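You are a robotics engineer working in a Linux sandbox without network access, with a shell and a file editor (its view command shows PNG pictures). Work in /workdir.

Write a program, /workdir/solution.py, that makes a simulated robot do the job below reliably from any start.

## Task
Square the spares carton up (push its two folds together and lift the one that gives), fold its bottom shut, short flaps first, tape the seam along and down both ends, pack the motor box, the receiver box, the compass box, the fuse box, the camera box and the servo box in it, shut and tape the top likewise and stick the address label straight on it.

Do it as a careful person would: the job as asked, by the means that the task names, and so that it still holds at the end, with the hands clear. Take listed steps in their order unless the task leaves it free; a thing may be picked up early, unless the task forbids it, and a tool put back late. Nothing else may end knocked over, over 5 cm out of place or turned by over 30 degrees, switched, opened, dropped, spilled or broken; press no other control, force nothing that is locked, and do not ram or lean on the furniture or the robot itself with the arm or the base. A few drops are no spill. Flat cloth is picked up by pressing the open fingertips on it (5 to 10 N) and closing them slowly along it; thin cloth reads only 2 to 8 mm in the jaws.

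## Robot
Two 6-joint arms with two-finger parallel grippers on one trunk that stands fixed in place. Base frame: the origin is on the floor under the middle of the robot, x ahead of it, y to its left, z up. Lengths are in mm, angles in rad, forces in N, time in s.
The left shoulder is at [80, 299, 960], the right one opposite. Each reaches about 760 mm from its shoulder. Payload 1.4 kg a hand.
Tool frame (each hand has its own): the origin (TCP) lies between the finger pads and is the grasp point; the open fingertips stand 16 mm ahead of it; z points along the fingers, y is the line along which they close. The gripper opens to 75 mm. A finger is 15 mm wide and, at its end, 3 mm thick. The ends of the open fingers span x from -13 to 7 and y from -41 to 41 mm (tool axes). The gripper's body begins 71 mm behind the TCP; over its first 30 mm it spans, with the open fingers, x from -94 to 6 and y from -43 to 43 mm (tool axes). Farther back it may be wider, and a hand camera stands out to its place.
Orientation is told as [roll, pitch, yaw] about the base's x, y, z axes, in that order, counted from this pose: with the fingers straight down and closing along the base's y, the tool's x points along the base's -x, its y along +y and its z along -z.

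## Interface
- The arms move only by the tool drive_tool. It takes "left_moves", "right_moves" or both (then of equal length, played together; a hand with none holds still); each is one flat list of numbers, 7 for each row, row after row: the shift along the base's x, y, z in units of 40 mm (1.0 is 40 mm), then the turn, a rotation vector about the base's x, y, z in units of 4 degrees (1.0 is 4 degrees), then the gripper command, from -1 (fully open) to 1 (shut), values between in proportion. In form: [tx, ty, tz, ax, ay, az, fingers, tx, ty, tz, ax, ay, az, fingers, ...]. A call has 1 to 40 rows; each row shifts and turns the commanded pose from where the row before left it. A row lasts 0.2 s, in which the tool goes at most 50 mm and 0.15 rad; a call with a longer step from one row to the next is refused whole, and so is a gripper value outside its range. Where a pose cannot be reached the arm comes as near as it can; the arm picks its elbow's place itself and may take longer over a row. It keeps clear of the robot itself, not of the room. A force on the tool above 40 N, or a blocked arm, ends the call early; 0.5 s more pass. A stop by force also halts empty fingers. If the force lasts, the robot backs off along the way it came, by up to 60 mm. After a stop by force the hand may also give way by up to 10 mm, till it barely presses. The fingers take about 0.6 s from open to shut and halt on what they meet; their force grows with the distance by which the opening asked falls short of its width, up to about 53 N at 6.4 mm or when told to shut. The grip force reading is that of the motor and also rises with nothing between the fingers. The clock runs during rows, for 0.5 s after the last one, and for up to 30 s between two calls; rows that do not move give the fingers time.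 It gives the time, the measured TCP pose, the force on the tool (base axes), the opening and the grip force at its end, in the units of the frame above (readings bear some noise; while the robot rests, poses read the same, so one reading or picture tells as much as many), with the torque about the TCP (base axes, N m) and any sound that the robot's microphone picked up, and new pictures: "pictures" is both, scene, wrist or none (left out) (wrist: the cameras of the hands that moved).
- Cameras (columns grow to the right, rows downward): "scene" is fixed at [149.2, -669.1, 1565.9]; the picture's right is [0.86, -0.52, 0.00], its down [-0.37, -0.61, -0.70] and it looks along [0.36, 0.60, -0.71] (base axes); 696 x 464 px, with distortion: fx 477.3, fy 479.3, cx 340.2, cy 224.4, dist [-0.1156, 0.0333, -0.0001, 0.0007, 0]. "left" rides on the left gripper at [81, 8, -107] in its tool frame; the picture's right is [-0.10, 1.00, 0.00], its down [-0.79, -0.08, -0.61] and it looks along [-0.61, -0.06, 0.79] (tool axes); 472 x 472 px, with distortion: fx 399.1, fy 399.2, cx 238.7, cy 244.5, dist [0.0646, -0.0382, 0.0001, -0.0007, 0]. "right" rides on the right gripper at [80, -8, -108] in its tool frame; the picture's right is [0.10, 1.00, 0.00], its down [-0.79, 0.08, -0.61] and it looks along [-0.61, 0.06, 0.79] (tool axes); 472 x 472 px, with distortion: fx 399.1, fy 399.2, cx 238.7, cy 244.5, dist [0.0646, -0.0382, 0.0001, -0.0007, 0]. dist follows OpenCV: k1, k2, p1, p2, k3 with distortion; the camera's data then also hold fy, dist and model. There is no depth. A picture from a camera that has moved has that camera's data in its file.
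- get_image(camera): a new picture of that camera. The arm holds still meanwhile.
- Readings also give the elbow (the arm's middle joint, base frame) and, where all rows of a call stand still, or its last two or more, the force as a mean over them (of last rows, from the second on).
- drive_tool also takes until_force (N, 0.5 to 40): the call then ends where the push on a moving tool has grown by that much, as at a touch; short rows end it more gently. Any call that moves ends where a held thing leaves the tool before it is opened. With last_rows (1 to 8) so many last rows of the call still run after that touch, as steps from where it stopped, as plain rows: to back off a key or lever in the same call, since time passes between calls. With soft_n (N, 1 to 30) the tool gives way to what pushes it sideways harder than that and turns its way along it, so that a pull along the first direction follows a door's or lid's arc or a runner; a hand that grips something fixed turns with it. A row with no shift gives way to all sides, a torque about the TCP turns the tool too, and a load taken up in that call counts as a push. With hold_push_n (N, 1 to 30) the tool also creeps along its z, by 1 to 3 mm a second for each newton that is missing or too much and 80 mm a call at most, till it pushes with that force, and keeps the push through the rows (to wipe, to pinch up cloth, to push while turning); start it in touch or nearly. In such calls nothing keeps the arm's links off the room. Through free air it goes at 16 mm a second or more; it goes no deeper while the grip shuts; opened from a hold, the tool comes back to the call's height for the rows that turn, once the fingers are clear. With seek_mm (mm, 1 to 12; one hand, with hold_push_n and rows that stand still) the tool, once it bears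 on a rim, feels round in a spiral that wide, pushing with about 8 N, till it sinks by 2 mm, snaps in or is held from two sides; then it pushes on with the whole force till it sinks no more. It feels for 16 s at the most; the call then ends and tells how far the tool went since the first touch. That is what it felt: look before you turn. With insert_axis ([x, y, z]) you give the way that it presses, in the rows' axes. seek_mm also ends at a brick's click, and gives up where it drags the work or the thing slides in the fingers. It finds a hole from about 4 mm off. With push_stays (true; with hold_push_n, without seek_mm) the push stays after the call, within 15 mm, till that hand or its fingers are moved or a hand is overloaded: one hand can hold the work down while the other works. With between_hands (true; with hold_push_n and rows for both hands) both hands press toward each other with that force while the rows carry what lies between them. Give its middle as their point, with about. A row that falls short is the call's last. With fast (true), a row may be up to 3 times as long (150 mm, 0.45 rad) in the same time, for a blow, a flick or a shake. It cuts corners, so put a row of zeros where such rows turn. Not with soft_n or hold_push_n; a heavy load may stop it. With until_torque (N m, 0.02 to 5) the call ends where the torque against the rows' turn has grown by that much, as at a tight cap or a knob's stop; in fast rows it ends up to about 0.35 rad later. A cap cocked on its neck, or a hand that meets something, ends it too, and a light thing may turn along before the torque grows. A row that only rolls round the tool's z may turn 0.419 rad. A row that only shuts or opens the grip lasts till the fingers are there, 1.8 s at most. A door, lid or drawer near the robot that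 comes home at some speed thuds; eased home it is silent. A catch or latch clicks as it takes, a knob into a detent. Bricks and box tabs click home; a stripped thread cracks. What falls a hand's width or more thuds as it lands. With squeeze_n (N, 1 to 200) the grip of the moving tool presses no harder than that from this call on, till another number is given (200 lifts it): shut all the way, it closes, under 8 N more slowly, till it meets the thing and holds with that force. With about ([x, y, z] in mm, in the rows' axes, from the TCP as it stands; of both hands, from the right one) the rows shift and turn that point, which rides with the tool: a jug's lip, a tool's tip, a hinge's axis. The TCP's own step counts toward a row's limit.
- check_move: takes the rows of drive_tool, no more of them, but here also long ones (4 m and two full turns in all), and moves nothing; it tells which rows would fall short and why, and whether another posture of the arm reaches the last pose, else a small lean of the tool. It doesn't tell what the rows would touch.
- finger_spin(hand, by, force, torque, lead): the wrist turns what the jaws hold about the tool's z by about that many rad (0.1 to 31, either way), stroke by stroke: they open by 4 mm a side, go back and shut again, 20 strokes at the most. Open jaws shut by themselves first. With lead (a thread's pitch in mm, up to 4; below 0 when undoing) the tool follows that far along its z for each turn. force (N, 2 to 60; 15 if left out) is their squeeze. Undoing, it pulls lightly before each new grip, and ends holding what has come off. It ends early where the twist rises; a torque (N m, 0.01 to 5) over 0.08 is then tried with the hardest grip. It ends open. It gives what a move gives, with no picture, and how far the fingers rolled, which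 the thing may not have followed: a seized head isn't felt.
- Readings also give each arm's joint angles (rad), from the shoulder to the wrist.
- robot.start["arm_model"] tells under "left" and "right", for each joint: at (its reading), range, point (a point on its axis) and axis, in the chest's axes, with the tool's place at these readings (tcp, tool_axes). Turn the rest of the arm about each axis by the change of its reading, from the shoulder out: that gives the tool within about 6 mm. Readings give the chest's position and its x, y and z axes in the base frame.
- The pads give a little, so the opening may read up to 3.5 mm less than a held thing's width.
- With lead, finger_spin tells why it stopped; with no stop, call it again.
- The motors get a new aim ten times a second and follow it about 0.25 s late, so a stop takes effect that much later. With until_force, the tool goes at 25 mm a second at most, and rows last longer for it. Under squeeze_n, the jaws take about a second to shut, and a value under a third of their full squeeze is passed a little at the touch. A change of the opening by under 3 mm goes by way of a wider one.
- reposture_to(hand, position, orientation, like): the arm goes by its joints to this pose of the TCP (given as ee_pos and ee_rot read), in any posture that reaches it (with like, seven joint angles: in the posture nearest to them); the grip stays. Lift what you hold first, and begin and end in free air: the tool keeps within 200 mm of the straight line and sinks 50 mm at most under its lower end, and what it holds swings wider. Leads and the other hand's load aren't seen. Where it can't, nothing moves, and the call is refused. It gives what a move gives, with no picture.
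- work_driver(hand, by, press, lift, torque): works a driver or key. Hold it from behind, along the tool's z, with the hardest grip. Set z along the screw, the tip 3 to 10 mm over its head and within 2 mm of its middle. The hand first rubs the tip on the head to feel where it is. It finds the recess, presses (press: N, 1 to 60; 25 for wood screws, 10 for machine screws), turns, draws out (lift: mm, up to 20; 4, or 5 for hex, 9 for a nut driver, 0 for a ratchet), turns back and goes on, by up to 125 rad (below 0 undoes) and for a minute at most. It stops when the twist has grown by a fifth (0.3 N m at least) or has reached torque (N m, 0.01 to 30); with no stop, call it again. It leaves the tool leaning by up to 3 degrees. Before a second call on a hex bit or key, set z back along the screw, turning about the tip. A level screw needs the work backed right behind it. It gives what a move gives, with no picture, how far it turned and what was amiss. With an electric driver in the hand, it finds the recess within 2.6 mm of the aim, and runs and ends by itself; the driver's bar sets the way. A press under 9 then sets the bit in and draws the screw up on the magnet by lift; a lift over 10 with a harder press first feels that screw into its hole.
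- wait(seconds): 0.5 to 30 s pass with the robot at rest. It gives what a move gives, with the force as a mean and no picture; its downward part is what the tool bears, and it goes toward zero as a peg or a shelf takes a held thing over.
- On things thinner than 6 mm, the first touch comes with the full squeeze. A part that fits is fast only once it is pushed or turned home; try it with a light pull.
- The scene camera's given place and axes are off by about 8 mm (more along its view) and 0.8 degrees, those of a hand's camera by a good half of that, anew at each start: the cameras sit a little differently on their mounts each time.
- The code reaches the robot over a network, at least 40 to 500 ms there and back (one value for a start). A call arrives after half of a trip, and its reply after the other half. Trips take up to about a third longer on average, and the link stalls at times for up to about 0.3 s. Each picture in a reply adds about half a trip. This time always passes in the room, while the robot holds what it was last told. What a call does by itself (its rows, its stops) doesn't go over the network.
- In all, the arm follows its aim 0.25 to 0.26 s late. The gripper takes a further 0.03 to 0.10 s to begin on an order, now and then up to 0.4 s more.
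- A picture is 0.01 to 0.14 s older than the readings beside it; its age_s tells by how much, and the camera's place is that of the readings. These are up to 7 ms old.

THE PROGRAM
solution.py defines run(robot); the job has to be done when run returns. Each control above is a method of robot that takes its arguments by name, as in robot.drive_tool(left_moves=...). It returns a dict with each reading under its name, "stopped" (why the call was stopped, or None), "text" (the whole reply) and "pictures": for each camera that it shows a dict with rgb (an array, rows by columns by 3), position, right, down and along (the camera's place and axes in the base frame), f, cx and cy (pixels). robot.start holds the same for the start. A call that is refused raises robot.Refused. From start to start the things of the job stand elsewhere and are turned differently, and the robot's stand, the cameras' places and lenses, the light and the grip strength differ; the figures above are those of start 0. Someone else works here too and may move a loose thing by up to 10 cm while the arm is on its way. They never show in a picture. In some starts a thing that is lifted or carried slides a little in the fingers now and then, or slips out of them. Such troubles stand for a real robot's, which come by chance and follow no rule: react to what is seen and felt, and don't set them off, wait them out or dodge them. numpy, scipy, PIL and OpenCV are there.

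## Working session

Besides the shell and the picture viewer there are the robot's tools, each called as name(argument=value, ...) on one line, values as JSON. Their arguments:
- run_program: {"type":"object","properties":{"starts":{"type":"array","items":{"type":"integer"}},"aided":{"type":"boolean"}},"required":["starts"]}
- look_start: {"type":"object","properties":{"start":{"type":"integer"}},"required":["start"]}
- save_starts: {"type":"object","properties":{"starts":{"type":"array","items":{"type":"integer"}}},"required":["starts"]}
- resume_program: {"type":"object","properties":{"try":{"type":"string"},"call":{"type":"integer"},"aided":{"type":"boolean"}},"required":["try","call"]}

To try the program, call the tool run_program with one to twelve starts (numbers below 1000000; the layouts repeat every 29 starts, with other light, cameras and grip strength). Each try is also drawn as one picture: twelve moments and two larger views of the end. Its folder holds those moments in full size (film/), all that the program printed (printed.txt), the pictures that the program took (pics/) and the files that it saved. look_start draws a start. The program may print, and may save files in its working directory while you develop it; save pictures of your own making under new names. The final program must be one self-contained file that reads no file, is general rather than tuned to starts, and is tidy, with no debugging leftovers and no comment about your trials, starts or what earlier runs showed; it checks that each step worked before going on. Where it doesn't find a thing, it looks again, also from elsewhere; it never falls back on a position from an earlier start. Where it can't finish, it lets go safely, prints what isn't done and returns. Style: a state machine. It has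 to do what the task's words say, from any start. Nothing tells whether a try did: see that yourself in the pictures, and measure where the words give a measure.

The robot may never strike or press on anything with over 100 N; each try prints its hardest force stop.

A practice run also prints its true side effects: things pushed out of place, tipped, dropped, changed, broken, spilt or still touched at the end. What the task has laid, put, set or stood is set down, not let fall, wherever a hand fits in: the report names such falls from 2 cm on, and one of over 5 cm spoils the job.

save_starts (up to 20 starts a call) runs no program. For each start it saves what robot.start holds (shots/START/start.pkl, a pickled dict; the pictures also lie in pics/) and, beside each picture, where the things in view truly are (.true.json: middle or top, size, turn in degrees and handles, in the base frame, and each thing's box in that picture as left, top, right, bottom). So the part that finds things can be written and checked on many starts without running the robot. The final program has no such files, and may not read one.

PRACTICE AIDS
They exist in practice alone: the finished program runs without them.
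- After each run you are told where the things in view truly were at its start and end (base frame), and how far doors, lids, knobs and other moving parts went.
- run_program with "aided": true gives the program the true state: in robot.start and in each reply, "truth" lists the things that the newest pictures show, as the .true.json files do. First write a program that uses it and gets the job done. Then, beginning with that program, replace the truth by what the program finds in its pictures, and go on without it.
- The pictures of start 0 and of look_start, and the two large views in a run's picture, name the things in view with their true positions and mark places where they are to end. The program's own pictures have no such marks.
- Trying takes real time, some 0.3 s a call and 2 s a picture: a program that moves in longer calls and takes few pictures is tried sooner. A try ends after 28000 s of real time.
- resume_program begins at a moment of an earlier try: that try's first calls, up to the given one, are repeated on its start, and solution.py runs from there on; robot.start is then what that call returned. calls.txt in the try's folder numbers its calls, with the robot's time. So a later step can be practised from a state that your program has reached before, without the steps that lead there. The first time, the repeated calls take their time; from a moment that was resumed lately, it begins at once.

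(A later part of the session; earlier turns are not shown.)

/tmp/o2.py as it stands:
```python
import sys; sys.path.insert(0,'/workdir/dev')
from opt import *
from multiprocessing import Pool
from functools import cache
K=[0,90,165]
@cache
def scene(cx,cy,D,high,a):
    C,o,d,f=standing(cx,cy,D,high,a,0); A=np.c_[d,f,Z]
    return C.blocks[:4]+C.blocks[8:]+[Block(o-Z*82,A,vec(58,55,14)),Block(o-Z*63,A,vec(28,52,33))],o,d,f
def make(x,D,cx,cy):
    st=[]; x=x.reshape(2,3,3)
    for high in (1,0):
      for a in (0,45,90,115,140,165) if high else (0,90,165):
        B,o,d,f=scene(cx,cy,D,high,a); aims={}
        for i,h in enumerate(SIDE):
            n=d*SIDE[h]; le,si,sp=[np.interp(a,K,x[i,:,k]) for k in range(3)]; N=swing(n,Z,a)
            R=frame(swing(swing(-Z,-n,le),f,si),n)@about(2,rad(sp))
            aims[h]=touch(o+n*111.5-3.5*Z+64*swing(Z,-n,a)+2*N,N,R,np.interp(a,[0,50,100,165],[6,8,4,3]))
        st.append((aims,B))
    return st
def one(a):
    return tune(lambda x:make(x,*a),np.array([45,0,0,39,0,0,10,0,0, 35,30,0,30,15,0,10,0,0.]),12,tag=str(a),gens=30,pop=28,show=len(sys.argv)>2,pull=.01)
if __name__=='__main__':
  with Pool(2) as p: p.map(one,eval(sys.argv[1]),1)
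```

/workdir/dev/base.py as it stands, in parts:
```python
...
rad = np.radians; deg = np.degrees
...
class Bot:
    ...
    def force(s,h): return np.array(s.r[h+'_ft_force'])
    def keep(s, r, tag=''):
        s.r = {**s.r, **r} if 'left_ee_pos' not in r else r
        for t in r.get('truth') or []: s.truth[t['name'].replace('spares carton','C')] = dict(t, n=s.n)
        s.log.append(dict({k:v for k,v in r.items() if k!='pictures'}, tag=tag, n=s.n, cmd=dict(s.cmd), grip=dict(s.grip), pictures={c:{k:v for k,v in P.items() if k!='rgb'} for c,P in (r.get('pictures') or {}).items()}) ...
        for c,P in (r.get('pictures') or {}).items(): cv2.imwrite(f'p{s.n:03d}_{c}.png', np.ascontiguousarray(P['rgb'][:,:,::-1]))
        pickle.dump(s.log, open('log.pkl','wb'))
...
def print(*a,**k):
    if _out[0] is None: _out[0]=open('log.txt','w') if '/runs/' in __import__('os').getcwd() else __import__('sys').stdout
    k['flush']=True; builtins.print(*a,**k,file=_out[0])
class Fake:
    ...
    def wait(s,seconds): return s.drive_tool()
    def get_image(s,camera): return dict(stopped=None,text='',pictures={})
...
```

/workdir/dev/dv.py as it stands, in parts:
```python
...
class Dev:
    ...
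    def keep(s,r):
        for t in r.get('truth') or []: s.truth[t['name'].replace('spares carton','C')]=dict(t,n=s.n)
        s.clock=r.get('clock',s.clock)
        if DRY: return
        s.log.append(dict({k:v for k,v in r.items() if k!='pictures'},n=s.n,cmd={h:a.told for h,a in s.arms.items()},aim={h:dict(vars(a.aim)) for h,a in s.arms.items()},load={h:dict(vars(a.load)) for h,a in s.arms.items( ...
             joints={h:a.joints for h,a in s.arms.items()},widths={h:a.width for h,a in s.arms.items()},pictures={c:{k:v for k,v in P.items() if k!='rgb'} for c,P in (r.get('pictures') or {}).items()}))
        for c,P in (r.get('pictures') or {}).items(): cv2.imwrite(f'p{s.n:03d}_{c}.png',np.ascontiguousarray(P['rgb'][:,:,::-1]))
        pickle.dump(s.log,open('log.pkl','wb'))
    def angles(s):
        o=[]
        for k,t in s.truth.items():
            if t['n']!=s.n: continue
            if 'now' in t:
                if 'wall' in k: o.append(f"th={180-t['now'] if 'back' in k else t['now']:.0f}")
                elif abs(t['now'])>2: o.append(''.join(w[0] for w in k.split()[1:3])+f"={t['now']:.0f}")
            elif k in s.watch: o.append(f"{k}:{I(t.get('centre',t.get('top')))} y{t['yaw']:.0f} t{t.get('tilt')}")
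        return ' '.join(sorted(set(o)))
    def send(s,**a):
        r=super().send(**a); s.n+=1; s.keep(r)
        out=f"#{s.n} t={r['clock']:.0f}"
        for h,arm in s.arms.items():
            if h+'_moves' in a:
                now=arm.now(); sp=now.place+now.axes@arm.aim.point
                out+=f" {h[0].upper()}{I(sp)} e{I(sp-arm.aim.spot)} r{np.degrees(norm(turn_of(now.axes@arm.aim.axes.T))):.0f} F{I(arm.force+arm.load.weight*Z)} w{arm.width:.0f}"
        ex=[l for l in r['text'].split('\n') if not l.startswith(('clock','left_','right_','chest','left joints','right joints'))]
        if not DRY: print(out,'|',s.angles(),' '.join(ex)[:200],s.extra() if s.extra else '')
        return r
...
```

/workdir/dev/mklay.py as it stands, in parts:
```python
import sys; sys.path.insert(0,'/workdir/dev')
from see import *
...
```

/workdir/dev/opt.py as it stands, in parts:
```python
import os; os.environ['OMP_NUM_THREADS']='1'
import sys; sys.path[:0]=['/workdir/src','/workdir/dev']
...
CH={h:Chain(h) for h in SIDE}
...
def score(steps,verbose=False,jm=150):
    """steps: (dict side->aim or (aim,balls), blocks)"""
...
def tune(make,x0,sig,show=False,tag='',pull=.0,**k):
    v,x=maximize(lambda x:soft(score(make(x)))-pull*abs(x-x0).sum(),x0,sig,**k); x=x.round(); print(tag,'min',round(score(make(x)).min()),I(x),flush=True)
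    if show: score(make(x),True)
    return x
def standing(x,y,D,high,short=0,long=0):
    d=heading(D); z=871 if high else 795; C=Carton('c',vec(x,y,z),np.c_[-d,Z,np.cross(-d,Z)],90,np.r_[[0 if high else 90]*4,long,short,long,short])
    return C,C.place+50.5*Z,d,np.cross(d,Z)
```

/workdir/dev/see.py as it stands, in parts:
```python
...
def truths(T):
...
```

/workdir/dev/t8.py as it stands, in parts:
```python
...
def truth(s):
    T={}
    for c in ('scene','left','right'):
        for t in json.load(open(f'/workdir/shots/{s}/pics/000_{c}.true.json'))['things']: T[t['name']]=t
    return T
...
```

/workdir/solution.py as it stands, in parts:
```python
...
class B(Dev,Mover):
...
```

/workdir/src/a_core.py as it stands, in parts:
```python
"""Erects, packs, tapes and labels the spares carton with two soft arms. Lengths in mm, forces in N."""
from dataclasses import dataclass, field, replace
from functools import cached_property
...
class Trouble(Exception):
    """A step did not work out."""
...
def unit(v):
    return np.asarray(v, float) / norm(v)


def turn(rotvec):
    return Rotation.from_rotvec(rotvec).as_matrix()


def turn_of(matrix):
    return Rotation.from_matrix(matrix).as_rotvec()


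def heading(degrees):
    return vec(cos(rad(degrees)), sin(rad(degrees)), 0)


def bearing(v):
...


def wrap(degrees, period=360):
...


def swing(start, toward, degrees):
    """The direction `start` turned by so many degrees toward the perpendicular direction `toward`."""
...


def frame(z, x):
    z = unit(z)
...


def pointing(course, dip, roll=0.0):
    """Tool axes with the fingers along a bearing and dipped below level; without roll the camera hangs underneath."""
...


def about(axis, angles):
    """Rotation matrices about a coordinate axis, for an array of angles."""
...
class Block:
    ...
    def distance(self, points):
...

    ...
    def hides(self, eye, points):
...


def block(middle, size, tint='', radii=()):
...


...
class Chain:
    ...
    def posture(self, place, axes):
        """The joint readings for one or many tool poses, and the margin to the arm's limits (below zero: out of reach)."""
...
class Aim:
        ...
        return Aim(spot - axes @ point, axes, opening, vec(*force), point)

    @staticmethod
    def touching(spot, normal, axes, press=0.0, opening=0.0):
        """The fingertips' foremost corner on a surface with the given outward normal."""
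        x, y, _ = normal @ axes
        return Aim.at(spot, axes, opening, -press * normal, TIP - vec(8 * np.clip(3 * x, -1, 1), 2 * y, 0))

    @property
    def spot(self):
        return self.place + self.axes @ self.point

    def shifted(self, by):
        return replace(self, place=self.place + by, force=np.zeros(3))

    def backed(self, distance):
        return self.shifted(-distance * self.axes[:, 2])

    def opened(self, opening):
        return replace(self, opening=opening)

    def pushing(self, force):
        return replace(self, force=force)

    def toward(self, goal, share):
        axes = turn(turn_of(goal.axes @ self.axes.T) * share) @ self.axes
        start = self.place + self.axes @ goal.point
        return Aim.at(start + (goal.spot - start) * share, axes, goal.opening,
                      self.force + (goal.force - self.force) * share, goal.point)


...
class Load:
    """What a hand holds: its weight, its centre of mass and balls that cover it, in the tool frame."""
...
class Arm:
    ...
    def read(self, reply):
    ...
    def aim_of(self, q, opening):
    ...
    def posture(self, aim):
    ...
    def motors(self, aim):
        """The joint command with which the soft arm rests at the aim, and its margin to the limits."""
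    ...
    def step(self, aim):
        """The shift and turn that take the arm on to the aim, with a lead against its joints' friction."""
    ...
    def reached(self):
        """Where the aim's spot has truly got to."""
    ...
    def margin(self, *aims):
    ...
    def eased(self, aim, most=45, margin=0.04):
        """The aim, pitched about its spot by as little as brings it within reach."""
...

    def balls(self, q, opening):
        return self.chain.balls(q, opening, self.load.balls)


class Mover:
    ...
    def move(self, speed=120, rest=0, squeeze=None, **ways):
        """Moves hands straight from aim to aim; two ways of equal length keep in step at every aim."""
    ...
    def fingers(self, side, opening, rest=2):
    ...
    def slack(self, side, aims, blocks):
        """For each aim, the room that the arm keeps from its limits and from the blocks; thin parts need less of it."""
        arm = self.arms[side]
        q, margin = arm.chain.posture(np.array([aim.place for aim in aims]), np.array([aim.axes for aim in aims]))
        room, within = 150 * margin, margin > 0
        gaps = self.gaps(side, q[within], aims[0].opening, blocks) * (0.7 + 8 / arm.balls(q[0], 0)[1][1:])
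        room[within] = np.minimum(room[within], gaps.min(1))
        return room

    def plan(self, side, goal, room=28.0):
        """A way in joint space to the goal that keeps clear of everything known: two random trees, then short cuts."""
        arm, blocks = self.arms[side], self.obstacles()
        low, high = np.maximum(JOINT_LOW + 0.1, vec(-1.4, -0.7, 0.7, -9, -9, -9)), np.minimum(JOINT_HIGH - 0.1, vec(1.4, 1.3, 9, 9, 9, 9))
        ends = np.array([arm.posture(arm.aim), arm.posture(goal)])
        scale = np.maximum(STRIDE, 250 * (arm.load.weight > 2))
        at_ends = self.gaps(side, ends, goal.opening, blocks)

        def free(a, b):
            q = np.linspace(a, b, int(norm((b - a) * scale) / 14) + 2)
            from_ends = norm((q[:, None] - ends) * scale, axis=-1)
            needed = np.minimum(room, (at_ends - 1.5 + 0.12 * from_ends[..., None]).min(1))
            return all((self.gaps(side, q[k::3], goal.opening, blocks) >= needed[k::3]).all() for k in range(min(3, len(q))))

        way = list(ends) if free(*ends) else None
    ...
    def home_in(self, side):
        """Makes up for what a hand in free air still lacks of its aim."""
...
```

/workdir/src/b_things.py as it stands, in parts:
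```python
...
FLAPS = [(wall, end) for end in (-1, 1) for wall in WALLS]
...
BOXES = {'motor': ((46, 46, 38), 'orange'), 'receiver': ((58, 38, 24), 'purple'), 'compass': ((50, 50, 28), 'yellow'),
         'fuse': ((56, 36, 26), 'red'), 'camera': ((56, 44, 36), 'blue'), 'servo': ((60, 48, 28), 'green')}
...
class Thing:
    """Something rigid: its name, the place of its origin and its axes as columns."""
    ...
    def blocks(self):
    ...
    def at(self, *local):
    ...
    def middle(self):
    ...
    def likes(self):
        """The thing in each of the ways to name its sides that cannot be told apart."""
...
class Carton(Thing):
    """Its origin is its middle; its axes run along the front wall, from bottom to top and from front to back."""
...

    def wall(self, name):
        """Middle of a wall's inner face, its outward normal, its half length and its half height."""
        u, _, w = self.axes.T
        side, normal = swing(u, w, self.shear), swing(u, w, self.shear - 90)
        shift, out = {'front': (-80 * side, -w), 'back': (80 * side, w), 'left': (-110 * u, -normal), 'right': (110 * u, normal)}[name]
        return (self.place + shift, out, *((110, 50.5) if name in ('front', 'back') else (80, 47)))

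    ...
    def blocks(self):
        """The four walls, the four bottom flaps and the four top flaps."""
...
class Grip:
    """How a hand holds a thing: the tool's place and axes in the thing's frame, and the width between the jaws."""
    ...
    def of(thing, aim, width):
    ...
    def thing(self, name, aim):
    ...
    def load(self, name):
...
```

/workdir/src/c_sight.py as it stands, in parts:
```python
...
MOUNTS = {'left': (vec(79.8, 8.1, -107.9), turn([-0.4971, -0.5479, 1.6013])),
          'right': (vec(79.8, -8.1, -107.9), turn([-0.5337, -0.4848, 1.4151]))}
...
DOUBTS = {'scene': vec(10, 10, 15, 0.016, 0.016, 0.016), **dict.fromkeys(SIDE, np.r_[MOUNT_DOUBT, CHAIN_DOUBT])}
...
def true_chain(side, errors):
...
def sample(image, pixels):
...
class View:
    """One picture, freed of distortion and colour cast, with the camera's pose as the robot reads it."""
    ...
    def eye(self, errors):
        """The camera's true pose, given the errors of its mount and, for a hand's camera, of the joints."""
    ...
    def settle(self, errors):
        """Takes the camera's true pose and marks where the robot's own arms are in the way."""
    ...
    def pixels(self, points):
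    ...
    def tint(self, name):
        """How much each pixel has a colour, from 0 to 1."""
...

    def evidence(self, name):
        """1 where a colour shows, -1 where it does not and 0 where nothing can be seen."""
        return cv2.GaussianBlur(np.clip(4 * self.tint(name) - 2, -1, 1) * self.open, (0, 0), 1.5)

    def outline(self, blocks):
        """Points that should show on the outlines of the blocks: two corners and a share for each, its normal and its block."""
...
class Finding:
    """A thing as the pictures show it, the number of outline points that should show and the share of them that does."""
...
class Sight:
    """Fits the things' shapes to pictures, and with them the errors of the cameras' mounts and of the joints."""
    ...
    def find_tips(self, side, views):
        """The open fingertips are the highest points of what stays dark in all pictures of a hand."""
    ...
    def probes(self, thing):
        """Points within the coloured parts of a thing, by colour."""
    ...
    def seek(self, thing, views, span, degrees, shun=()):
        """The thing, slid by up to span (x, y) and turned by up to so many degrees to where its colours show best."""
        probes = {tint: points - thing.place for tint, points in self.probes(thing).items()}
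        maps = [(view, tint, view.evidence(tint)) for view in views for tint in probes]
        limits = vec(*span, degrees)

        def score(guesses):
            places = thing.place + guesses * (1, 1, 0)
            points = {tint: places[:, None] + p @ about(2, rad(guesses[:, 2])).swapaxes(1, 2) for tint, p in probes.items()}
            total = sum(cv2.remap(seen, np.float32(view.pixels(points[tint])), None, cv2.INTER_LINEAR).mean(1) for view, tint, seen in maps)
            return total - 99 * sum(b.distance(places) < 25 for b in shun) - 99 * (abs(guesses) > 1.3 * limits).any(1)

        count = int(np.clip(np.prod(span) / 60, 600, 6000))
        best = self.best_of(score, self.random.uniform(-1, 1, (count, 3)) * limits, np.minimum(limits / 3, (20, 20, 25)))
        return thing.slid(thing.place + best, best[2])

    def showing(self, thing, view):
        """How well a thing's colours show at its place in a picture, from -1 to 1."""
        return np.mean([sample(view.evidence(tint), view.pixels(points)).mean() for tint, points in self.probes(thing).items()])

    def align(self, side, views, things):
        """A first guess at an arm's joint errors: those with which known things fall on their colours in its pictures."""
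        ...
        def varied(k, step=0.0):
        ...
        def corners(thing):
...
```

View /workdir/v/a.png

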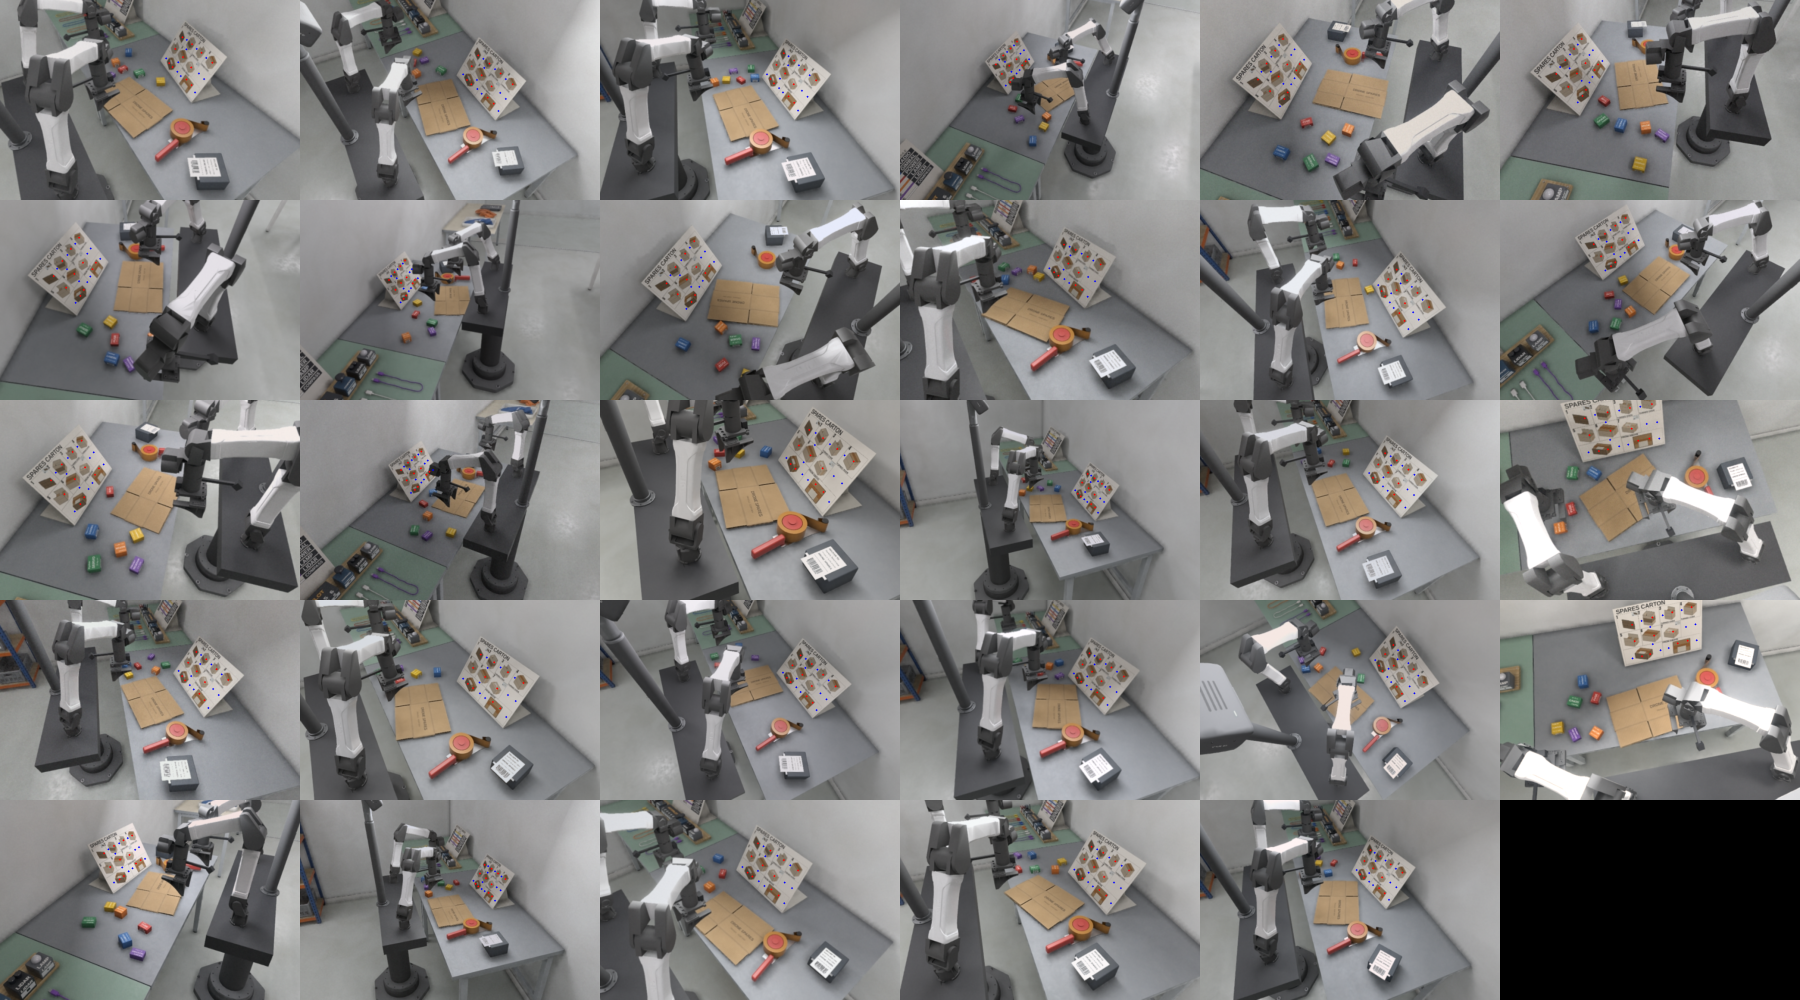

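```bash
cd /workdir; cat > dev/ed.py <<'E'
import glob
def R(x,y,count=1):
    hits=[f for f in glob.glob('/workdir/src/*.py')+['/workdir/dev/dj.py'] if __import__('os').path.exists(f) and x in open(f).read()]
    assert len(hits)==1,(hits,x); s=open(hits[0]).read(); assert count is None or s.count(x)==count,(s.count(x),x); open(hits[0],'w').write(s.replace(x,y))
def D(name,new):
    """replace a whole def (method or function) by name"""
    import re
    hits=[(f,m) for f in glob.glob('/workdir/src/*.py') for m in re.finditer(r'^( *)def '+name+r'\(',open(f).read(),re.M)]
    assert len(hits)==1,(name,hits); f,m=hits[0]; s=open(f).read(); n=len(m.group(1))
    e=re.compile(r'\n+(?= {0,%d}\S)|\n*\Z'%n).search(s,m.end()); new=new.strip('\n')
    open(f,'w').write(s[:m.start()]+new+(s[e.start():] if new else s[e.end():]))
E
python3 - <<'E'
import sys; sys.path.insert(0,'/workdir/dev')
from ed import *
D('evidence','''
    def evidence(self, name):
        """1 where a colour shows, a little under 0 where it does not and 0 where nothing can be seen."""
        return cv2.GaussianBlur(np.clip(2.4 * self.tint(name) - 0.8, -0.2, 1) * self.open, (0, 0), 1.5)
''')
R("from -1 to 1.","up to 1.")
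R("        probes = {tint: points - thing.place for tint, points in self.probes(thing).items()}","        probes = {tint: points - thing.middle for tint, points in self.probes(thing).items()}")
R("places = thing.place + guesses","places = thing.middle + guesses")
R("np.prod(span) / 60","np.prod(span) / 20")
R("return thing.slid(thing.place + best, best[2])","return thing.slid(thing.middle + best, best[2])")
D('slid','''
    def slid(self, middle, degrees):
        """The thing with its middle at another place of the same height, turned about the vertical."""
        spin = turn(Z * rad(degrees))
        return replace(self, place=vec(*middle[:2], self.middle[2]) + spin @ (self.place - self.middle), axes=spin @ self.axes)
''')
E
python3 dev/mklay.py | sed 's/ \[[0-9]* [-0-9]*\] [-0-9]* / /g'
cat > /tmp/o6.py <<'E'
import sys; sys.path.insert(0,'/workdir/dev')
from opt import *
C,o,d,f=standing(420,95,125,0); A=np.c_[d,-f,Z]; B=C.blocks[:4]+C.blocks[8:]
for nm,s,t,z in [('servo',-25.5,28,0),('compass',30.5,27,0),('fuse',-29.5,-34,0),('receiver',28.5,-34,0),('camera',0,28,28),('motor',0,-30,25)]:
    L,W,H=BOXES[nm][0]; T=Thing(nm,C.place+d*s+f*t+Z*(z-46),A)
    def make(x): return [({'left':Aim.at(T.at(-np.sign(s)*9,0,H+up),frame(swing(swing(-Z,-d,x[0]),f,x[1]),d),W+5,point=vec(-3,0,0))},B) for up in (0,40,90)]
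    x=tune(make,np.array([0,0.]),6,tag=nm,gens=8,pull=.6,show=True); B=B+T.blocks
    a=make(x)[0][0]['left']; print('   high',[round(150*CH['left'].posture(a.place+Z*u,a.axes)[1]) for u in (120,160,200)])
E
python3 /tmp/o6.py
```

```text
0 0.96 [548 -281 11] | 1 0.97 [502 -271 10] | 2 0.94 [502 -271 10] | 3 0.77 [402 -271 10] | 4 0.98 [502 -271 10] | 5 0.95 [502 -221 10] | 6 0.96 [446 -297 71] | 7 0.8 [402 -221 10] | 8 0.98 [502 -271 10] | 9 0.98 [502 -221 10] | 10 0.97 [454 -238 10] | 11 0.98 [502 -221 10] | 12 0.98 [562 -259 15] | 13 0.83 [402 -321 10] | 14 0.99 [402 -271 10] | 15 0.95 [451 -311 10] | 16 0.97 [596 -371 -51] | 17 0.98 [402 -221 10] | 18 0.95 [497 -392 10] | 19 0.97 [452 -321 10] | 20 0.97 [452 -221 10] | 21 0.98 [398 -281 10] | 22 0.97 [402 -221 10] | 23 1.0 [502 -171 10] | 24 0.92 [502 -221 10] | 25 0.95 [452 -321 10] | 26 0.97 [551 -275 10] | 27 0.98 [553 -215 11] | 28 0.96 [458 -279 10] | servo min 4 [8 6]
0 L[452 98 777] q[-30 47 84 38 2 25] m130 g4wrist
1 L[452 98 817] q[-30 44 82 45 2 25] m112 g5cam
2 L[452 98 867] q[-30 40 76 54 2 25] m88 g7fbase
   high [72, 48, 21]
compass min -4 [9 -0]
0 L[430 128 777] q[-26 42 94 36 -4 29] m136 g-4cam
1 L[430 128 817] q[-26 38 91 43 -4 29] m117 g-4cam
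2 L[430 128 867] q[-26 34 85 53 -4 29] m92 g-1fbase
   high [76, 54, 29]
fuse min 3 [11 -4]
0 L[404 59 775] q[-34 44 90 36 -8 20] m135 g3fbase
1 L[404 59 815] q[-34 40 88 43 -8 20] m117 g3fbase
2 L[404 59 865] q[-34 36 82 53 -8 20] m92 g4fbase
   high [76, 54, 28]
receiver min -4 [10 0]
0 L[381 91 773] q[-34 37 104 30 -4 21] m153 g-4cam
1 L[381 91 813] q[-34 33 101 37 -4 21] m133 g-4cam
2 L[381 91 863] q[-34 28 96 47 -4 21] m107 g-2fbase
   high [91, 69, 45]
camera min 12 [-4 12]
0 L[443 111 813] q[-33 50 74 56 13 22] m84 g12cam
1 L[443 111 853] q[-33 47 69 63 13 22] m65 g13fbase
2 L[443 111 903] q[-33 45 61 73 13 22] m39 g27fbase
   high [21, -9, -54]
motor min 6 [-2 -8]
0 L[395 78 812] q[-33 50 73 62 -7 22] m67 g6fbase
1 L[395 78 852] q[-33 47 68 70 -7 22] m48 g6fbase
2 L[395 78 902] q[-33 46 60 80 -7 22] m22 g29finger
   high [3, -28, -69]
```

```bash
cd /workdir; cat > /tmp/o6.py <<'E'
import sys; sys.path.insert(0,'/workdir/dev')
from opt import *
C,o,d,f=standing(420,95,125,0); A=np.c_[d,-f,Z]; B=C.blocks[:4]+C.blocks[8:]
for nm,s,t,z,off,le,si in [('servo',26,26,0,-17,4,4),('compass',-30,26,0,11,8,5),('receiver',29,-32,0,-17,5,-4),('fuse',-29,-32,0,14,7,-4),('camera',0,26,27,0,3,4),('motor',0,-31,24,0,3,-6)]:
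    L,W,H=BOXES[nm][0]; T=Thing(nm,C.place+d*s+f*t+Z*(z-46),A)
    def make(x): return [({'left':Aim.at(T.at(off,0,H+up),frame(swing(swing(-Z,-d,x[0]),f,x[1]),d),W+5,point=vec(-3,0,0))},B) for up in (0,40,90)]
    print(nm,[round(score(make((le+e,si))).min()) for e in (-6,-3,0,3,6)],[round(score(make((le,si+e))).min()) for e in (-4,-2,0,2,4)]); score(make((le,si))[:1],True); B=B+T.blocks
E
python3 /tmp/o6.py; python3 /tmp/o1.py "[(125,440,-30)]" v;  python3 /tmp/o2.py "[(122,440,-30),(125,440,-30)]"
```

```text
servo [-13, -8, -14, -19, -15] [-14, -14, -14, -14, -14]
0 L[436 117 777] q[-29 46 86 42 2 26] m121 g-14cam
compass [-10, -4, 2, 2, -2] [1, 2, 2, 3, 2]
0 L[452 94 777] q[-30 48 83 39 1 25] m127 g2wrist
receiver [-14, -13, -18, -15, -10] [-18, -18, -18, -18, -18]
0 L[387 86 773] q[-33 44 92 41 -6 22] m124 g-18cam
fuse [-17, -11, -4, 0, -5] [-7, -5, -4, -3, -2]
0 L[402 64 775] q[-34 47 86 42 -6 20] m120 g-4wrist
camera [7, 3, -3, -8, -13] [-3, -3, -3, -3, -3]
0 L[441 110 812] q[-30 46 79 51 2 25] m98 g-3cam
motor [3, 3, -3, -8, -13] [-3, -3, -3, -3, -3]
0 L[395 77 811] q[-33 44 82 53 -7 22] m91 g-3cam
(125, 440, -30) min 18 [8 109 122 55 37 49 -30 24 -17 -24 14 -37 127]
(122, 440, -30) min 7 [53 26 -8 62 1 4 12 -3 6 36 38 26 46 14 34 10 1 3]
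(125, 440, -30) min 2 [53 4 1 42 3 2 35 -0 0 31 39 21 40 13 13 4 2 -1]
```

```bash
cd /workdir; cat > src/d_bench.py <<'E'
from c_sight import *  # build: skip


# ---------------------------------------------------------------- finding, taking and setting down

SURVEY = [(210, 470, 940, -20, 50, -60), (200, 440, 910, -50, 50, -30), (490, 250, 1020, -70, 60, 40), (430, 70, 940, 0, 80, 20),
          (280, 100, 880, -50, 60, -30), (340, 200, 910, 50, 50, 30), (220, 510, 970, -40, 70, -20)]
ON_TABLE = vec(30, 30, 0, 0, 0, 20)
FLAT_HEIGHT, FLAT_SHEAR = TABLE + 6.1, 2.2
HAUNTS = [(Thing('sheet', vec(720, 30, TABLE), np.eye(3)), (160, 280), 15),
          (Carton('carton', vec(450, 80, FLAT_HEIGHT), turn(-Z * np.pi / 2), FLAT_SHEAR), (250, 250), 180),
          (Thing('gun', vec(600, -330, TABLE + 29), np.eye(3)), (220, 220), 50),
          (Thing('feeder', vec(500, -450, TABLE + 75), np.eye(3)), (250, 200), 50),
          *((Thing(name, vec(490, 290, TABLE), np.eye(3)), (300, 330), 180) for name in BOXES)]


def mirrored(side, x, y, z, course, dip, roll):
    """An open hand's aim, given as for the left hand."""
    return Aim.at(vec(x, y * SIDE[side], z), pointing(course * SIDE[side], dip, roll * SIDE[side]), 75)


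def doubt_of(thing):
    """How far a thing on the table may be from a guess, in each of its ways to vary."""
    if thing.name != 'carton':
        return ON_TABLE
    if thing.shear < 5:
        return np.r_[ON_TABLE, [0.3] * 9]
    if thing.axes[2, 2] > 0.5:
        return np.r_[ON_TABLE, 15, [2] * 8]
    return np.r_[30, 0.5, 30, 0, 20, 0, 8, [2] * 4, np.where(thing.flaps[4:] > 75, 3, 12)]


class Bench(Mover):
    """Keeps track of where the things are, looks for them and moves them about."""

    def __init__(self, robot):
        super().__init__(robot)
        self.sight = Sight()
        self.things = {'unknown': Thing('unknown', TABLE * Z, np.eye(3))}
        self.held = {}
        self.surveyed = [View(camera, picture, self.arms) for camera, picture in robot.start['pictures'].items()]

    def obstacles(self, *but):
        return [PLINTH, *(b for name, thing in self.things.items() if name not in but for b in thing.blocks)]

    def rest(self, *sides):
        self.travel(**{side: mirrored(side, 290, 400, 990, -15, 62, 0) for side in sides})

    def view(self, camera):
        view = View(camera, self.robot.get_image(camera=camera)['pictures'][camera], self.arms)
        view.settle(self.sight.errors)
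        return view

    def gaze(self, side, target, distance, dips=(35, 65), afresh=False):
        """A picture from the nearest pose (or, afresh, from any) in which a hand's camera has the target in free view."""
        arm, blocks = self.arms[side], self.obstacles()
        point = MOUNTS[side][0] + distance * swing(Z, -X, 23)
        aims = [Aim.at(target, pointing(bearing(target - arm.chain.foot) + course, dip, roll) @ about(1, rad(23)), 75, point=point)
                for course, dip, roll in self.random.uniform((-90, dips[0], -90), (90, dips[1], 90), (700, 3))]
        eyes = np.array([aim.place + aim.axes @ MOUNTS[side][0] for aim in aims])
        hidden = sum(b.hides(target, eyes) for thing in self.things.values() if norm(thing.middle - target) > 60 for b in thing.blocks)
        effort = self.random.uniform(0, 5, len(aims)) if afresh else self.effort(side, aims)
        self.travel(**{side: aims[np.argmax(np.minimum(self.slack(side, aims, blocks), 25) - 20 * (hidden > 0) - effort)]})
        return self.view(side)

    def effort(self, side, aims):
        """Roughly the seconds that it takes to get to each aim."""
        arm = self.arms[side]
        q = arm.chain.posture(np.array([aim.place for aim in aims]), np.array([aim.axes for aim in aims]))[0]
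        return 1.5 * norm(q - arm.joints, axis=1)

    def look_round(self, askew):
        """Takes pictures of the whole table with both hands."""
        self.travel(right=mirrored('right', *SURVEY[-1]))
        for side in SIDE:
            for pose in SURVEY:
                self.travel(**{side: self.arms[side].eased(mirrored(side, *pose + vec(0, 0, 0, askew, 0, 0)))})
                self.surveyed.append(self.view(side))
        self.surveyed.append(self.view('scene'))

    def search(self, views, reaches):
        """Looks for every thing all over its part of the table; gives those that show well."""
        found = {}
        for thing, span, degrees in HAUNTS:
            shun = [b for other in found.values() for b in other.blocks]
            for askew in (0, 25, -25):
                guess = self.sight.seek(thing, views, span, degrees, shun)
                if thing.name == 'sheet':
                    support = max(self.sight.showing(guess, view) for view in views)
                else:
                    finding, = self.sight.fit(views, [(guess.slid(guess.middle, askew), doubt_of(guess))], found.values(), reaches)
                    guess, support = finding.thing, finding.support
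                if support > 0.5:
                    found[thing.name] = guess
                    break
        return found

    def take_stock(self):
        """Finds the things in the survey's pictures, and from them the errors of the arms and the cameras."""
        views, sight = self.surveyed, Sight()
        self.sight = sight
        by_camera = {camera: [view for view in views if view.camera == camera] for camera in DOUBTS}
        for side in SIDE:
            sight.find_tips(side, by_camera[side])
        for view in views:
            view.settle(sight.errors)
        known = [thing for thing in self.search(by_camera['scene'], (5, 3, 3)).values() if thing.name != 'sheet']
        if not known:
            raise Trouble('nothing shows in the scene camera')
        for side in SIDE:
            sight.align(side, by_camera[side], known)
        sight.fit(views, [(thing, doubt_of(thing)) for thing in known], reaches=(16, 12, 8, 5), calibrate=True)
        found = self.search(views, (16, 12, 8, 5, 3))
        missing = [thing.name for thing, *_ in HAUNTS if thing.name not in found]
        if missing:
            raise Trouble('not found: ' + ', '.join(missing))
        carton = found['carton']
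        found['carton'] = max([carton, carton.slid(carton.place, 180)], key=lambda guess: slit_contrast(guess, views))
        findings = sight.fit(views, [(thing, doubt_of(thing)) for thing in found.values()], reaches=(8, 5, 3, 3), calibrate=True)
        self.things = {finding.thing.name: finding.thing for finding in findings}
        for side, arm in self.arms.items():
            arm.chain = true_chain(side, sight.errors[side])
            arm.aim = arm.aim_of(arm.wanted, arm.aim.opening)

    def locate(self, views, guesses, spans=(0, 40, 130)):
        """The best fit to the views at or near one of the guesses at a thing, or None; it is kept as the thing's place."""
        others = [thing for name, thing in self.things.items() if name != guesses[0].name]
        for span in spans:
            starts = [self.sight.seek(guess, views, (span, span), span / 2) if span else guess for guess in guesses]
            best = max((self.sight.fit(views, [(start, doubt_of(start))], others, (24, 16, 12, 8, 5, 3, 3))[0] for start in starts),
                       key=lambda finding: finding.support)
            if best.support > 0.62 and best.count > 12 and best.doubt[:3].max() < 4:
                self.things[best.thing.name] = best.thing
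                return best.thing

    def find(self, side, name, views=()):
        """Looks for a thing in the given pictures, and then from other places."""
        known = self.things[name]
        found = views and self.locate(views, [known], (0, 40))
        for attempt in range(4):
            if found:
                return found
            found = self.locate([self.gaze(side, known.middle, 280, afresh=attempt > 0), self.view('scene')], [known], (0, 130, 250))
        raise Trouble(f'the {name} is not to be seen')

    def find_carton(self, *guesses):
        """Measures the carton with all three cameras."""
        guesses = guesses or [self.things['carton']]
        for attempt in range(3):
            views = [self.gaze(side, guesses[0].place, 340, afresh=attempt > 0) for side in SIDE]
            found = self.locate([*views, self.view('scene')], guesses)
            if found:
                return found
        raise Trouble('the carton does not look as it should')

    def above(self, side, aim, height=45):
        return self.arms[side].eased(aim.backed(20).shifted(height * Z))

    def best_grip(self, side, thing, grips):
        """Of grips with their drawbacks, the best one: the room that it has, the thing named to suit it, and the grip."""
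        options = [(like, grip, drawback) for like in thing.likes() for grip, drawback in grips]
        aims = [grip.on(like, 75) for like, grip, _ in options]
        slack = self.slack(side, aims, self.obstacles(thing.name))
        best = np.argmax(2 * np.minimum(slack, 7) + np.minimum(slack, 18) / 2 - self.effort(side, aims) - [option[2] for option in options])
        return slack[best], *options[best][:2]

    def pick(self, side, name, grips):
        """Goes over a thing, makes sure that it still lies there, grips it and lifts it."""
        arm = self.arms[side]
        for _ in range(4):
            slack, thing, grip = self.best_grip(side, self.things[name], grips)
            if slack < 1:
                raise Trouble(f'no room to grip the {name}')
            self.travel(**{side: self.above(side, grip.on(thing, 75))})
            self.things[name] = thing
            seen = self.find(side, name, [self.view(side)])
            aim = grip.on(seen, 75)
            over = self.above(side, aim)
            if norm(over.place - arm.aim.place) < 15 and norm(turn_of(over.axes @ arm.aim.axes.T)) < 0.25:
                break
        else:
            raise Trouble(f'the {name} does not stay in its place')
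        self.move(speed=90, rest=1, **{side: [self.above(side, aim, 25), aim]})
        self.fingers(side, 0, 3)
        if abs(arm.width - grip.width) > 6:
            self.fingers(side, 75)
            self.move(**{side: over})
            raise Trouble(f'the {name} is not squarely in the jaws')
        del self.things[name]
        self.held[side], arm.load = (name, grip), grip.load(name)
        self.move(speed=90, **{side: [arm.eased(arm.aim.shifted(20 * Z), 4), over.opened(0)]})
        self.check_hold(side)

    def check_hold(self, side):
        name, grip = self.held[side]
        if abs(self.arms[side].width - grip.width) > 8:
            raise Trouble(f'the {name} has slipped out of the jaws')

    def regard_hold(self, side, *views):
        """Measures how the held thing sits in the jaws."""
        arm, (name, grip) = self.arms[side], self.held[side]
        self.check_hold(side)
        across = abs(grip.axes[:, 1])
        doubt = np.r_[8 - 7 * across, 0.5 + 6 * across]
        finding, = self.sight.fit([self.view(side), *views], [(grip.thing(name, arm.now()), doubt)], self.things.values(), (28, 18, 12, 8, 5, 3))
        if finding.support > 0.5:
            grip = Grip.of(finding.thing, arm.now(), grip.width)
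            self.held[side] = name, grip
        return grip

    def put(self, side, goal):
        """Sets the held thing down in the given pose and takes the hand off it."""
        aim = self.held[side][1].on(goal)
        self.travel(**{side: self.above(side, aim)})
        self.check_hold(side)
        self.move(speed=70, **{side: [self.arms[side].eased(aim.shifted(15 * Z), 4), aim.shifted(-2 * Z)]})
        self.release(side, goal, 75)
        self.move(**{side: self.above(side, aim.opened(75))})

    def release(self, side, thing, opening):
        arm = self.arms[side]
        arm.load = Load()
        self.move(rest=1, **{side: arm.aim})
        self.fingers(side, opening, 3)
        del self.held[side]
        self.things[thing.name] = thing
E
cat >> src/c_sight.py <<'E'


def slit_contrast(carton, views):
    """How dark the slits between the flaps are where they should show on the flat carton."""
    points = np.array([[carton.at(-30 + across, end * along, 6) for across in range(-4, 5)] for end in (1, -1) for along in range(62, 122, 6)])
    contrasts = [0.0]
    for view in views:
        value = sample(view.value, view.pixels(points))
        contrasts.extend((1 - value.min(1) / value.max(1))[sample(view.open, view.pixels(points)).min(1) > 0.9])
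    return np.median(contrasts)
E
cat > src/e_job.py <<'E'
from d_bench import *  # build: skip


# ---------------------------------------------------------------- the job

FLAT_PLACE, WORK_PLACE, PACK_PLACE, LABEL_PLACE = (vec(x, y, 0) for x, y in [(435, -10), (440, -25), (422, 75), (435, 40)])
SEAM = 125.0
WORK_ZONES = [block((435, 0, TABLE), (470, 500, 400)), block((425, 0, TABLE), (230, 590, 400))]
BOX_LINE = 310.0
# Each box's place in the carton (along the seam, away from the robot, over the floor), where it is gripped and how the hand leans.
SLOTS = {'servo': (26, 26, 0, -10, 2, 4), 'compass': (-30, 26, 0, 9, 11, 4), 'receiver': (29, -32, 0, -12, 2, -4),
         'fuse': (-29, -32, 0, 11, 11, -4), 'camera': (0, 26, 27, 0, 5, 4), 'motor': (0, -31, 24, 0, 5, -6)}


def table_of(x, xs, rows):
    return [np.interp(x, xs, column) for column in zip(*rows)]


def gun_grip(lean, at, camera):
    return Grip(vec(at, 33, -2), frame(swing(-Z, X, lean), camera), 22)


CARRYING_GRIP, TAPING_GRIP = gun_grip(20, -198, -X), gun_grip(7, -190, X)


def box_grips(name):
    """Grips from above on a box, with their drawbacks."""
    size, grips = BOXES[name][0], []
    for quarter, lean, skew in product((0, 1), (0, 15, 30, 42), (0, -14, 14)):
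        ahead = heading(90 * quarter + skew)
        place = -ahead * lean / 6 + max(size[2] - 4 - lean / 10, 22) * Z
        if size[1 - quarter] < 52 or not skew:
            grips.append((Grip(place, frame(swing(-Z, ahead, lean), -ahead), size[1 - quarter]), lean / 15 + abs(skew) / 3 + size[1 - quarter] / 5))
    return grips


def slot(carton, name):
    """A box in its place in the carton."""
    along, away, height = SLOTS[name][:3]
    top, seam, far = carton.lid()
    return Thing(name, top + along * seam + away * far + (height - 96) * Z, np.column_stack([seam, -far, Z]))


def packing_grip(name):
    size, (offset, lean, aside) = BOXES[name][0], SLOTS[name][3:]
    return Grip(vec(offset + 3, 0, size[2]), frame(swing(-Z, -X, lean), X), size[1])


def flap_aim(carton, out, angle, axes, press=0.0, radius=64.0, along=0.0):
    """The fingertips on the outer face (pressing below zero: the inner face) of the upper flap on the wall that faces `out`."""
    end = abs(out @ carton.axes[:, 0]) > 0.5
    hinge = carton.place + (111.5 * out + 47 * Z if end else 81.5 * out + 50.5 * Z) - along * carton.axes[:, 0]
    face = swing(out, Z, angle) * (-1 if press < 0 else 1)
    return Aim.touching(hinge + radius * swing(Z, -out, angle) + 2 * face, face, axes, abs(press))


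class Job(Bench):
    """The state machine: each state does one step, checks it and names the next state."""

    def __init__(self, robot):
        super().__init__(robot)
        self.visits = Counter()
        self.end = 'bottom'
        self.packed = []
        self.spread = False
        self.gun_home = self.gun_park = self.front = self.label_skew = None

    def run(self):
        state = 'survey'
        while state:
            state = self.enter(state)

    def enter(self, state):
        self.visits[state, self.end] += 1
        return getattr(self, state)()

    # ------------------------------------------------------------ making room

    def survey(self):
        self.look_round((0, 15, -15)[len(self.surveyed) // 15 % 3])
        self.take_stock()
        self.gun_home = self.things['gun']
        self.front = min(300, *(b.corners()[:, 0].min() for name in ('gun', *BOXES) for b in self.things[name].blocks))
        return 'park_gun'

    def parking(self):
        """A pose for the tape gun that is out of the way, and in which it can be taken with either grip."""
        gun, blocks = self.gun_home, self.obstacles('gun')
        tried = []
        for x, y, degrees in self.random.uniform((self.front + 40, -520, -130), (600, -300, 130), (2500, 3)):
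            goal = gun.slid((x, y), degrees)
            middles, radii = goal.balls()
            room = min(*((b.distance(middles) - radii).min() for b in (*WORK_ZONES, *self.things['feeder'].blocks[:1])),
                       middles[:-3, 0].min() - self.front, middles[:-3, 1].min() + 580)
            if room > 0:
                tried.append((goal, room))
        if not tried:
            raise Trouble('no room for the tape gun')
        slack = [self.slack('right', [grip.on(goal, 75).shifted(rise * Z) for goal, _ in tried], blocks + more) for rise in (0, 30)
                 for grip, more in [(CARRYING_GRIP, []), (TAPING_GRIP, standing(WORK_PLACE, SEAM, 0).blocks[:8])]]
        worth = [min(room / 2, ease, 18) + min(room, 80) / 20 - norm(turn_of(goal.axes @ gun.axes.T)) for (goal, room), ease in zip(tried, np.min(slack, 0))]
        return tried[np.argmax(worth)][0]

    def park_gun(self):
        self.gun_park = self.parking()
        self.pick('right', 'gun', [(CARRYING_GRIP, 0)])
        self.put('right', self.gun_park)
        return 'clear_boxes'

    def free_spot(self, name, grip):
        """A pose for the held box that is out of the way, and from which it can be packed."""
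        blocks = self.obstacles()
        others = np.array([thing.place for thing in self.things.values() if thing.name in BOXES])
        spots = self.random.uniform((self.front + 40, BOX_LINE + 5, TABLE), (590, 530, TABLE), (1200, 3))
        room = np.minimum(norm(spots[:, None] - others, axis=-1).min(1) - 78, np.min([b.distance(spots) for b in blocks], 0) - 48)
        goals = [Thing(name, spot, about(2, self.random.uniform(0, 7))) for spot in spots[room > 0]]
        if not goals:
            raise Trouble(f'no room for the {name} box')
        room = np.minimum(room[room > 0], self.slack('left', [grip.on(goal, 75) for goal in goals], blocks))
        blocks += standing(PACK_PLACE, SEAM, 90).blocks
        later = np.max([self.slack('left', [packing_grip(name).on(goal.slid(goal.place, degrees), 75) for goal in goals], blocks)
                        for degrees in (0, 180)], 0)
        edge = [norm(goal.place[:2] - (410, 380)) for goal in goals]
        return goals[np.argmax(3 * np.minimum(room, 8) + np.minimum(room, 18) / 2 + np.clip(later, 0, 15) + np.divide(edge, 50))]

    def draw_nearer(self, name):
        """Slides a box that is too far off to be gripped toward the arm, under the fingertips."""
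        box, blocks = self.find('left', name), self.obstacles(name)
        course = bearing(box.place - self.left.chain.foot)
        pull = max((-70 * heading(course + aside) for aside in (0, -20, 20, -40, 40, -60, 60)),
                   key=lambda pull: min(45, *(b.distance(box.place + pull * share) for b in blocks for share in (0.6, 1))))
        on = self.left.eased(Aim.touching(box.at(0, 0, BOXES[name][0][2]) - pull / 12, Z, pointing(course, 45)))
        self.travel(left=self.above('left', on, 25))
        dragging = 2 * unit(pull) - 5 * Z
        self.move(speed=60, left=[on.shifted(10 * Z), on, on.pushing(-5 * Z), on.pushing(dragging), on.shifted(pull).pushing(dragging),
                                  on.shifted(pull), on.shifted(pull + 40 * Z)])
        self.things[name] = box.slid(box.place + pull, 0)
        self.find('left', name)

    def restage(self, name):
        """Moves a box out of the way, to where it is easy to take."""
        if self.best_grip('left', self.things[name], box_grips(name))[0] < 3:
            return self.draw_nearer(name)
        self.pick('left', name, box_grips(name))
        self.put('left', self.free_spot(*self.held['left']))

    def clear_boxes(self):
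        in_way = [name for name in BOXES if self.things[name].place[1] < BOX_LINE]
        if not in_way:
            return 'centre_carton'
        self.restage(min(in_way, key=lambda name: norm(self.things[name].place - self.left.chain.foot)))
        return 'clear_boxes'

    def centre_carton(self):
        """Slides the flat carton under two fingertips till it lies straight between the arms."""
        carton = self.find_carton()
        angle = wrap(-90 - bearing(carton.axes[:, 0]))
        if norm((FLAT_PLACE - carton.place)[:2]) < 20 and abs(angle) < 7:
            return 'open_carton'
        angle = np.clip(angle, -60, 60)
        limit = min(self.things['sheet'].at(0, y, 0)[0] for y in (-210, 210)) - 20
        poses = [carton]
        for share, turned in [(0.5, 0), (1, 0.2), (1, 0.4), (1, 0.6), (1, 0.8), (1, 1)]:
            pose = carton.slid(carton.place + share * (FLAT_PLACE - carton.place), turned * angle)
            poses.append(pose.slid(pose.place - X * max(0, *(b.corners()[:, 0].max() - limit for b in pose.blocks)), 0))
        ways = {}
        for side, arm in self.arms.items():
            local = (100 * SIDE[side] * heading(90 - angle / 2) + 4 * Z) @ carton.axes
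            spots = [pose.at(*local) for pose in poses]
            aims = [arm.eased(Aim.touching(spot, Z, pointing(bearing(spot - arm.chain.foot), 58)), margin=0.15) for spot in spots]
            pulls = [2 * (b - a) / max(norm(b - a), 8) for a, b in zip(spots[:1] + spots, spots)]
            ways[side] = [aims[0], *(aim.pushing(pull - 4.5 * Z) for aim, pull in zip(aims, pulls)), aims[-1], aims[-1].shifted(40 * Z)]
        self.travel(**{side: way[0].shifted(30 * Z) for side, way in ways.items()})
        self.move(speed=70, **ways)
        self.things['carton'] = poses[-1]
        return 'centre_carton'

    # ------------------------------------------------------------ squaring

    def beside_fold(self, along, height, tilt, force=(0, 0, 0), ahead=0.0):
        """Fingertips by the lying carton, measured from the middle of the wall that it lies on; they point rightward by `tilt`."""
        carton = self.things['carton']
        u, v, _ = carton.axes.T
        spot = vec(*carton.wall('front')[0][:2], TABLE + height) + along * u
        return Aim.at(spot, frame(swing(-Z, u, tilt) + ahead * v, -v), 0, force, vec(0, 0, 16))

    def sheared(self, shear):
        carton = self.things['carton']
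        u, _, w = carton.axes.T
        return replace(carton, place=carton.wall('front')[0] + 80 * swing(u, w, shear), shear=shear)

    def open_carton(self):
        """Pushes the two folds together and lifts the left one, which breaks the creases."""
        u = self.things['carton'].axes[:, 0]

        def pinch(angle, press, gap=0.0, height=0.0):
            along, rise = 110 - 220 * cos(rad(angle)), 220 * sin(rad(angle))
            line, down = unit((270 - along) * u - rise * Z), -2 * Z * (height == 0)
            return (self.beside_fold(along - 2 - gap, rise + height, 25, press * line + down * (angle == 0)),
                    self.beside_fold(273 + gap, height, min(5, 50 - 0.85 * angle), down - press * (line @ u) * u))

        def follow(speed, *steps):
            self.move(speed=speed, **dict(zip(SIDE, map(list, zip(*(pinch(*step) for step in steps))))))

        self.travel(**dict(zip(SIDE, pinch(0, 0, 18, 30))))
        follow(60, (0, 0, 14, 1), (0, 0, 14), (0, 0), (0, 18))
        follow(50, (5, 18), (10, 15), (14, 8), (30, 5))
        follow(80, (45, 4.5), (60, 4), (75, 3.5), (90, 3), (90, 0), (75, 0), (60, 0), (45, 0), (30, 0), (30, 0, 40, 25))
        self.things['carton'] = self.sheared(20)
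        return 'square_carton'

    def square_carton(self):
        """Stands the end walls up and folds them well past square, so that they spring back to square."""
        carton = self.find_carton(*(self.sheared(shear) for shear in (self.things['carton'].shear, 55, FLAT_SHEAR)))
        if carton.shear < 10:
            return 'centre_carton'
        if carton.shear > 68:
            return 'stand_carton'
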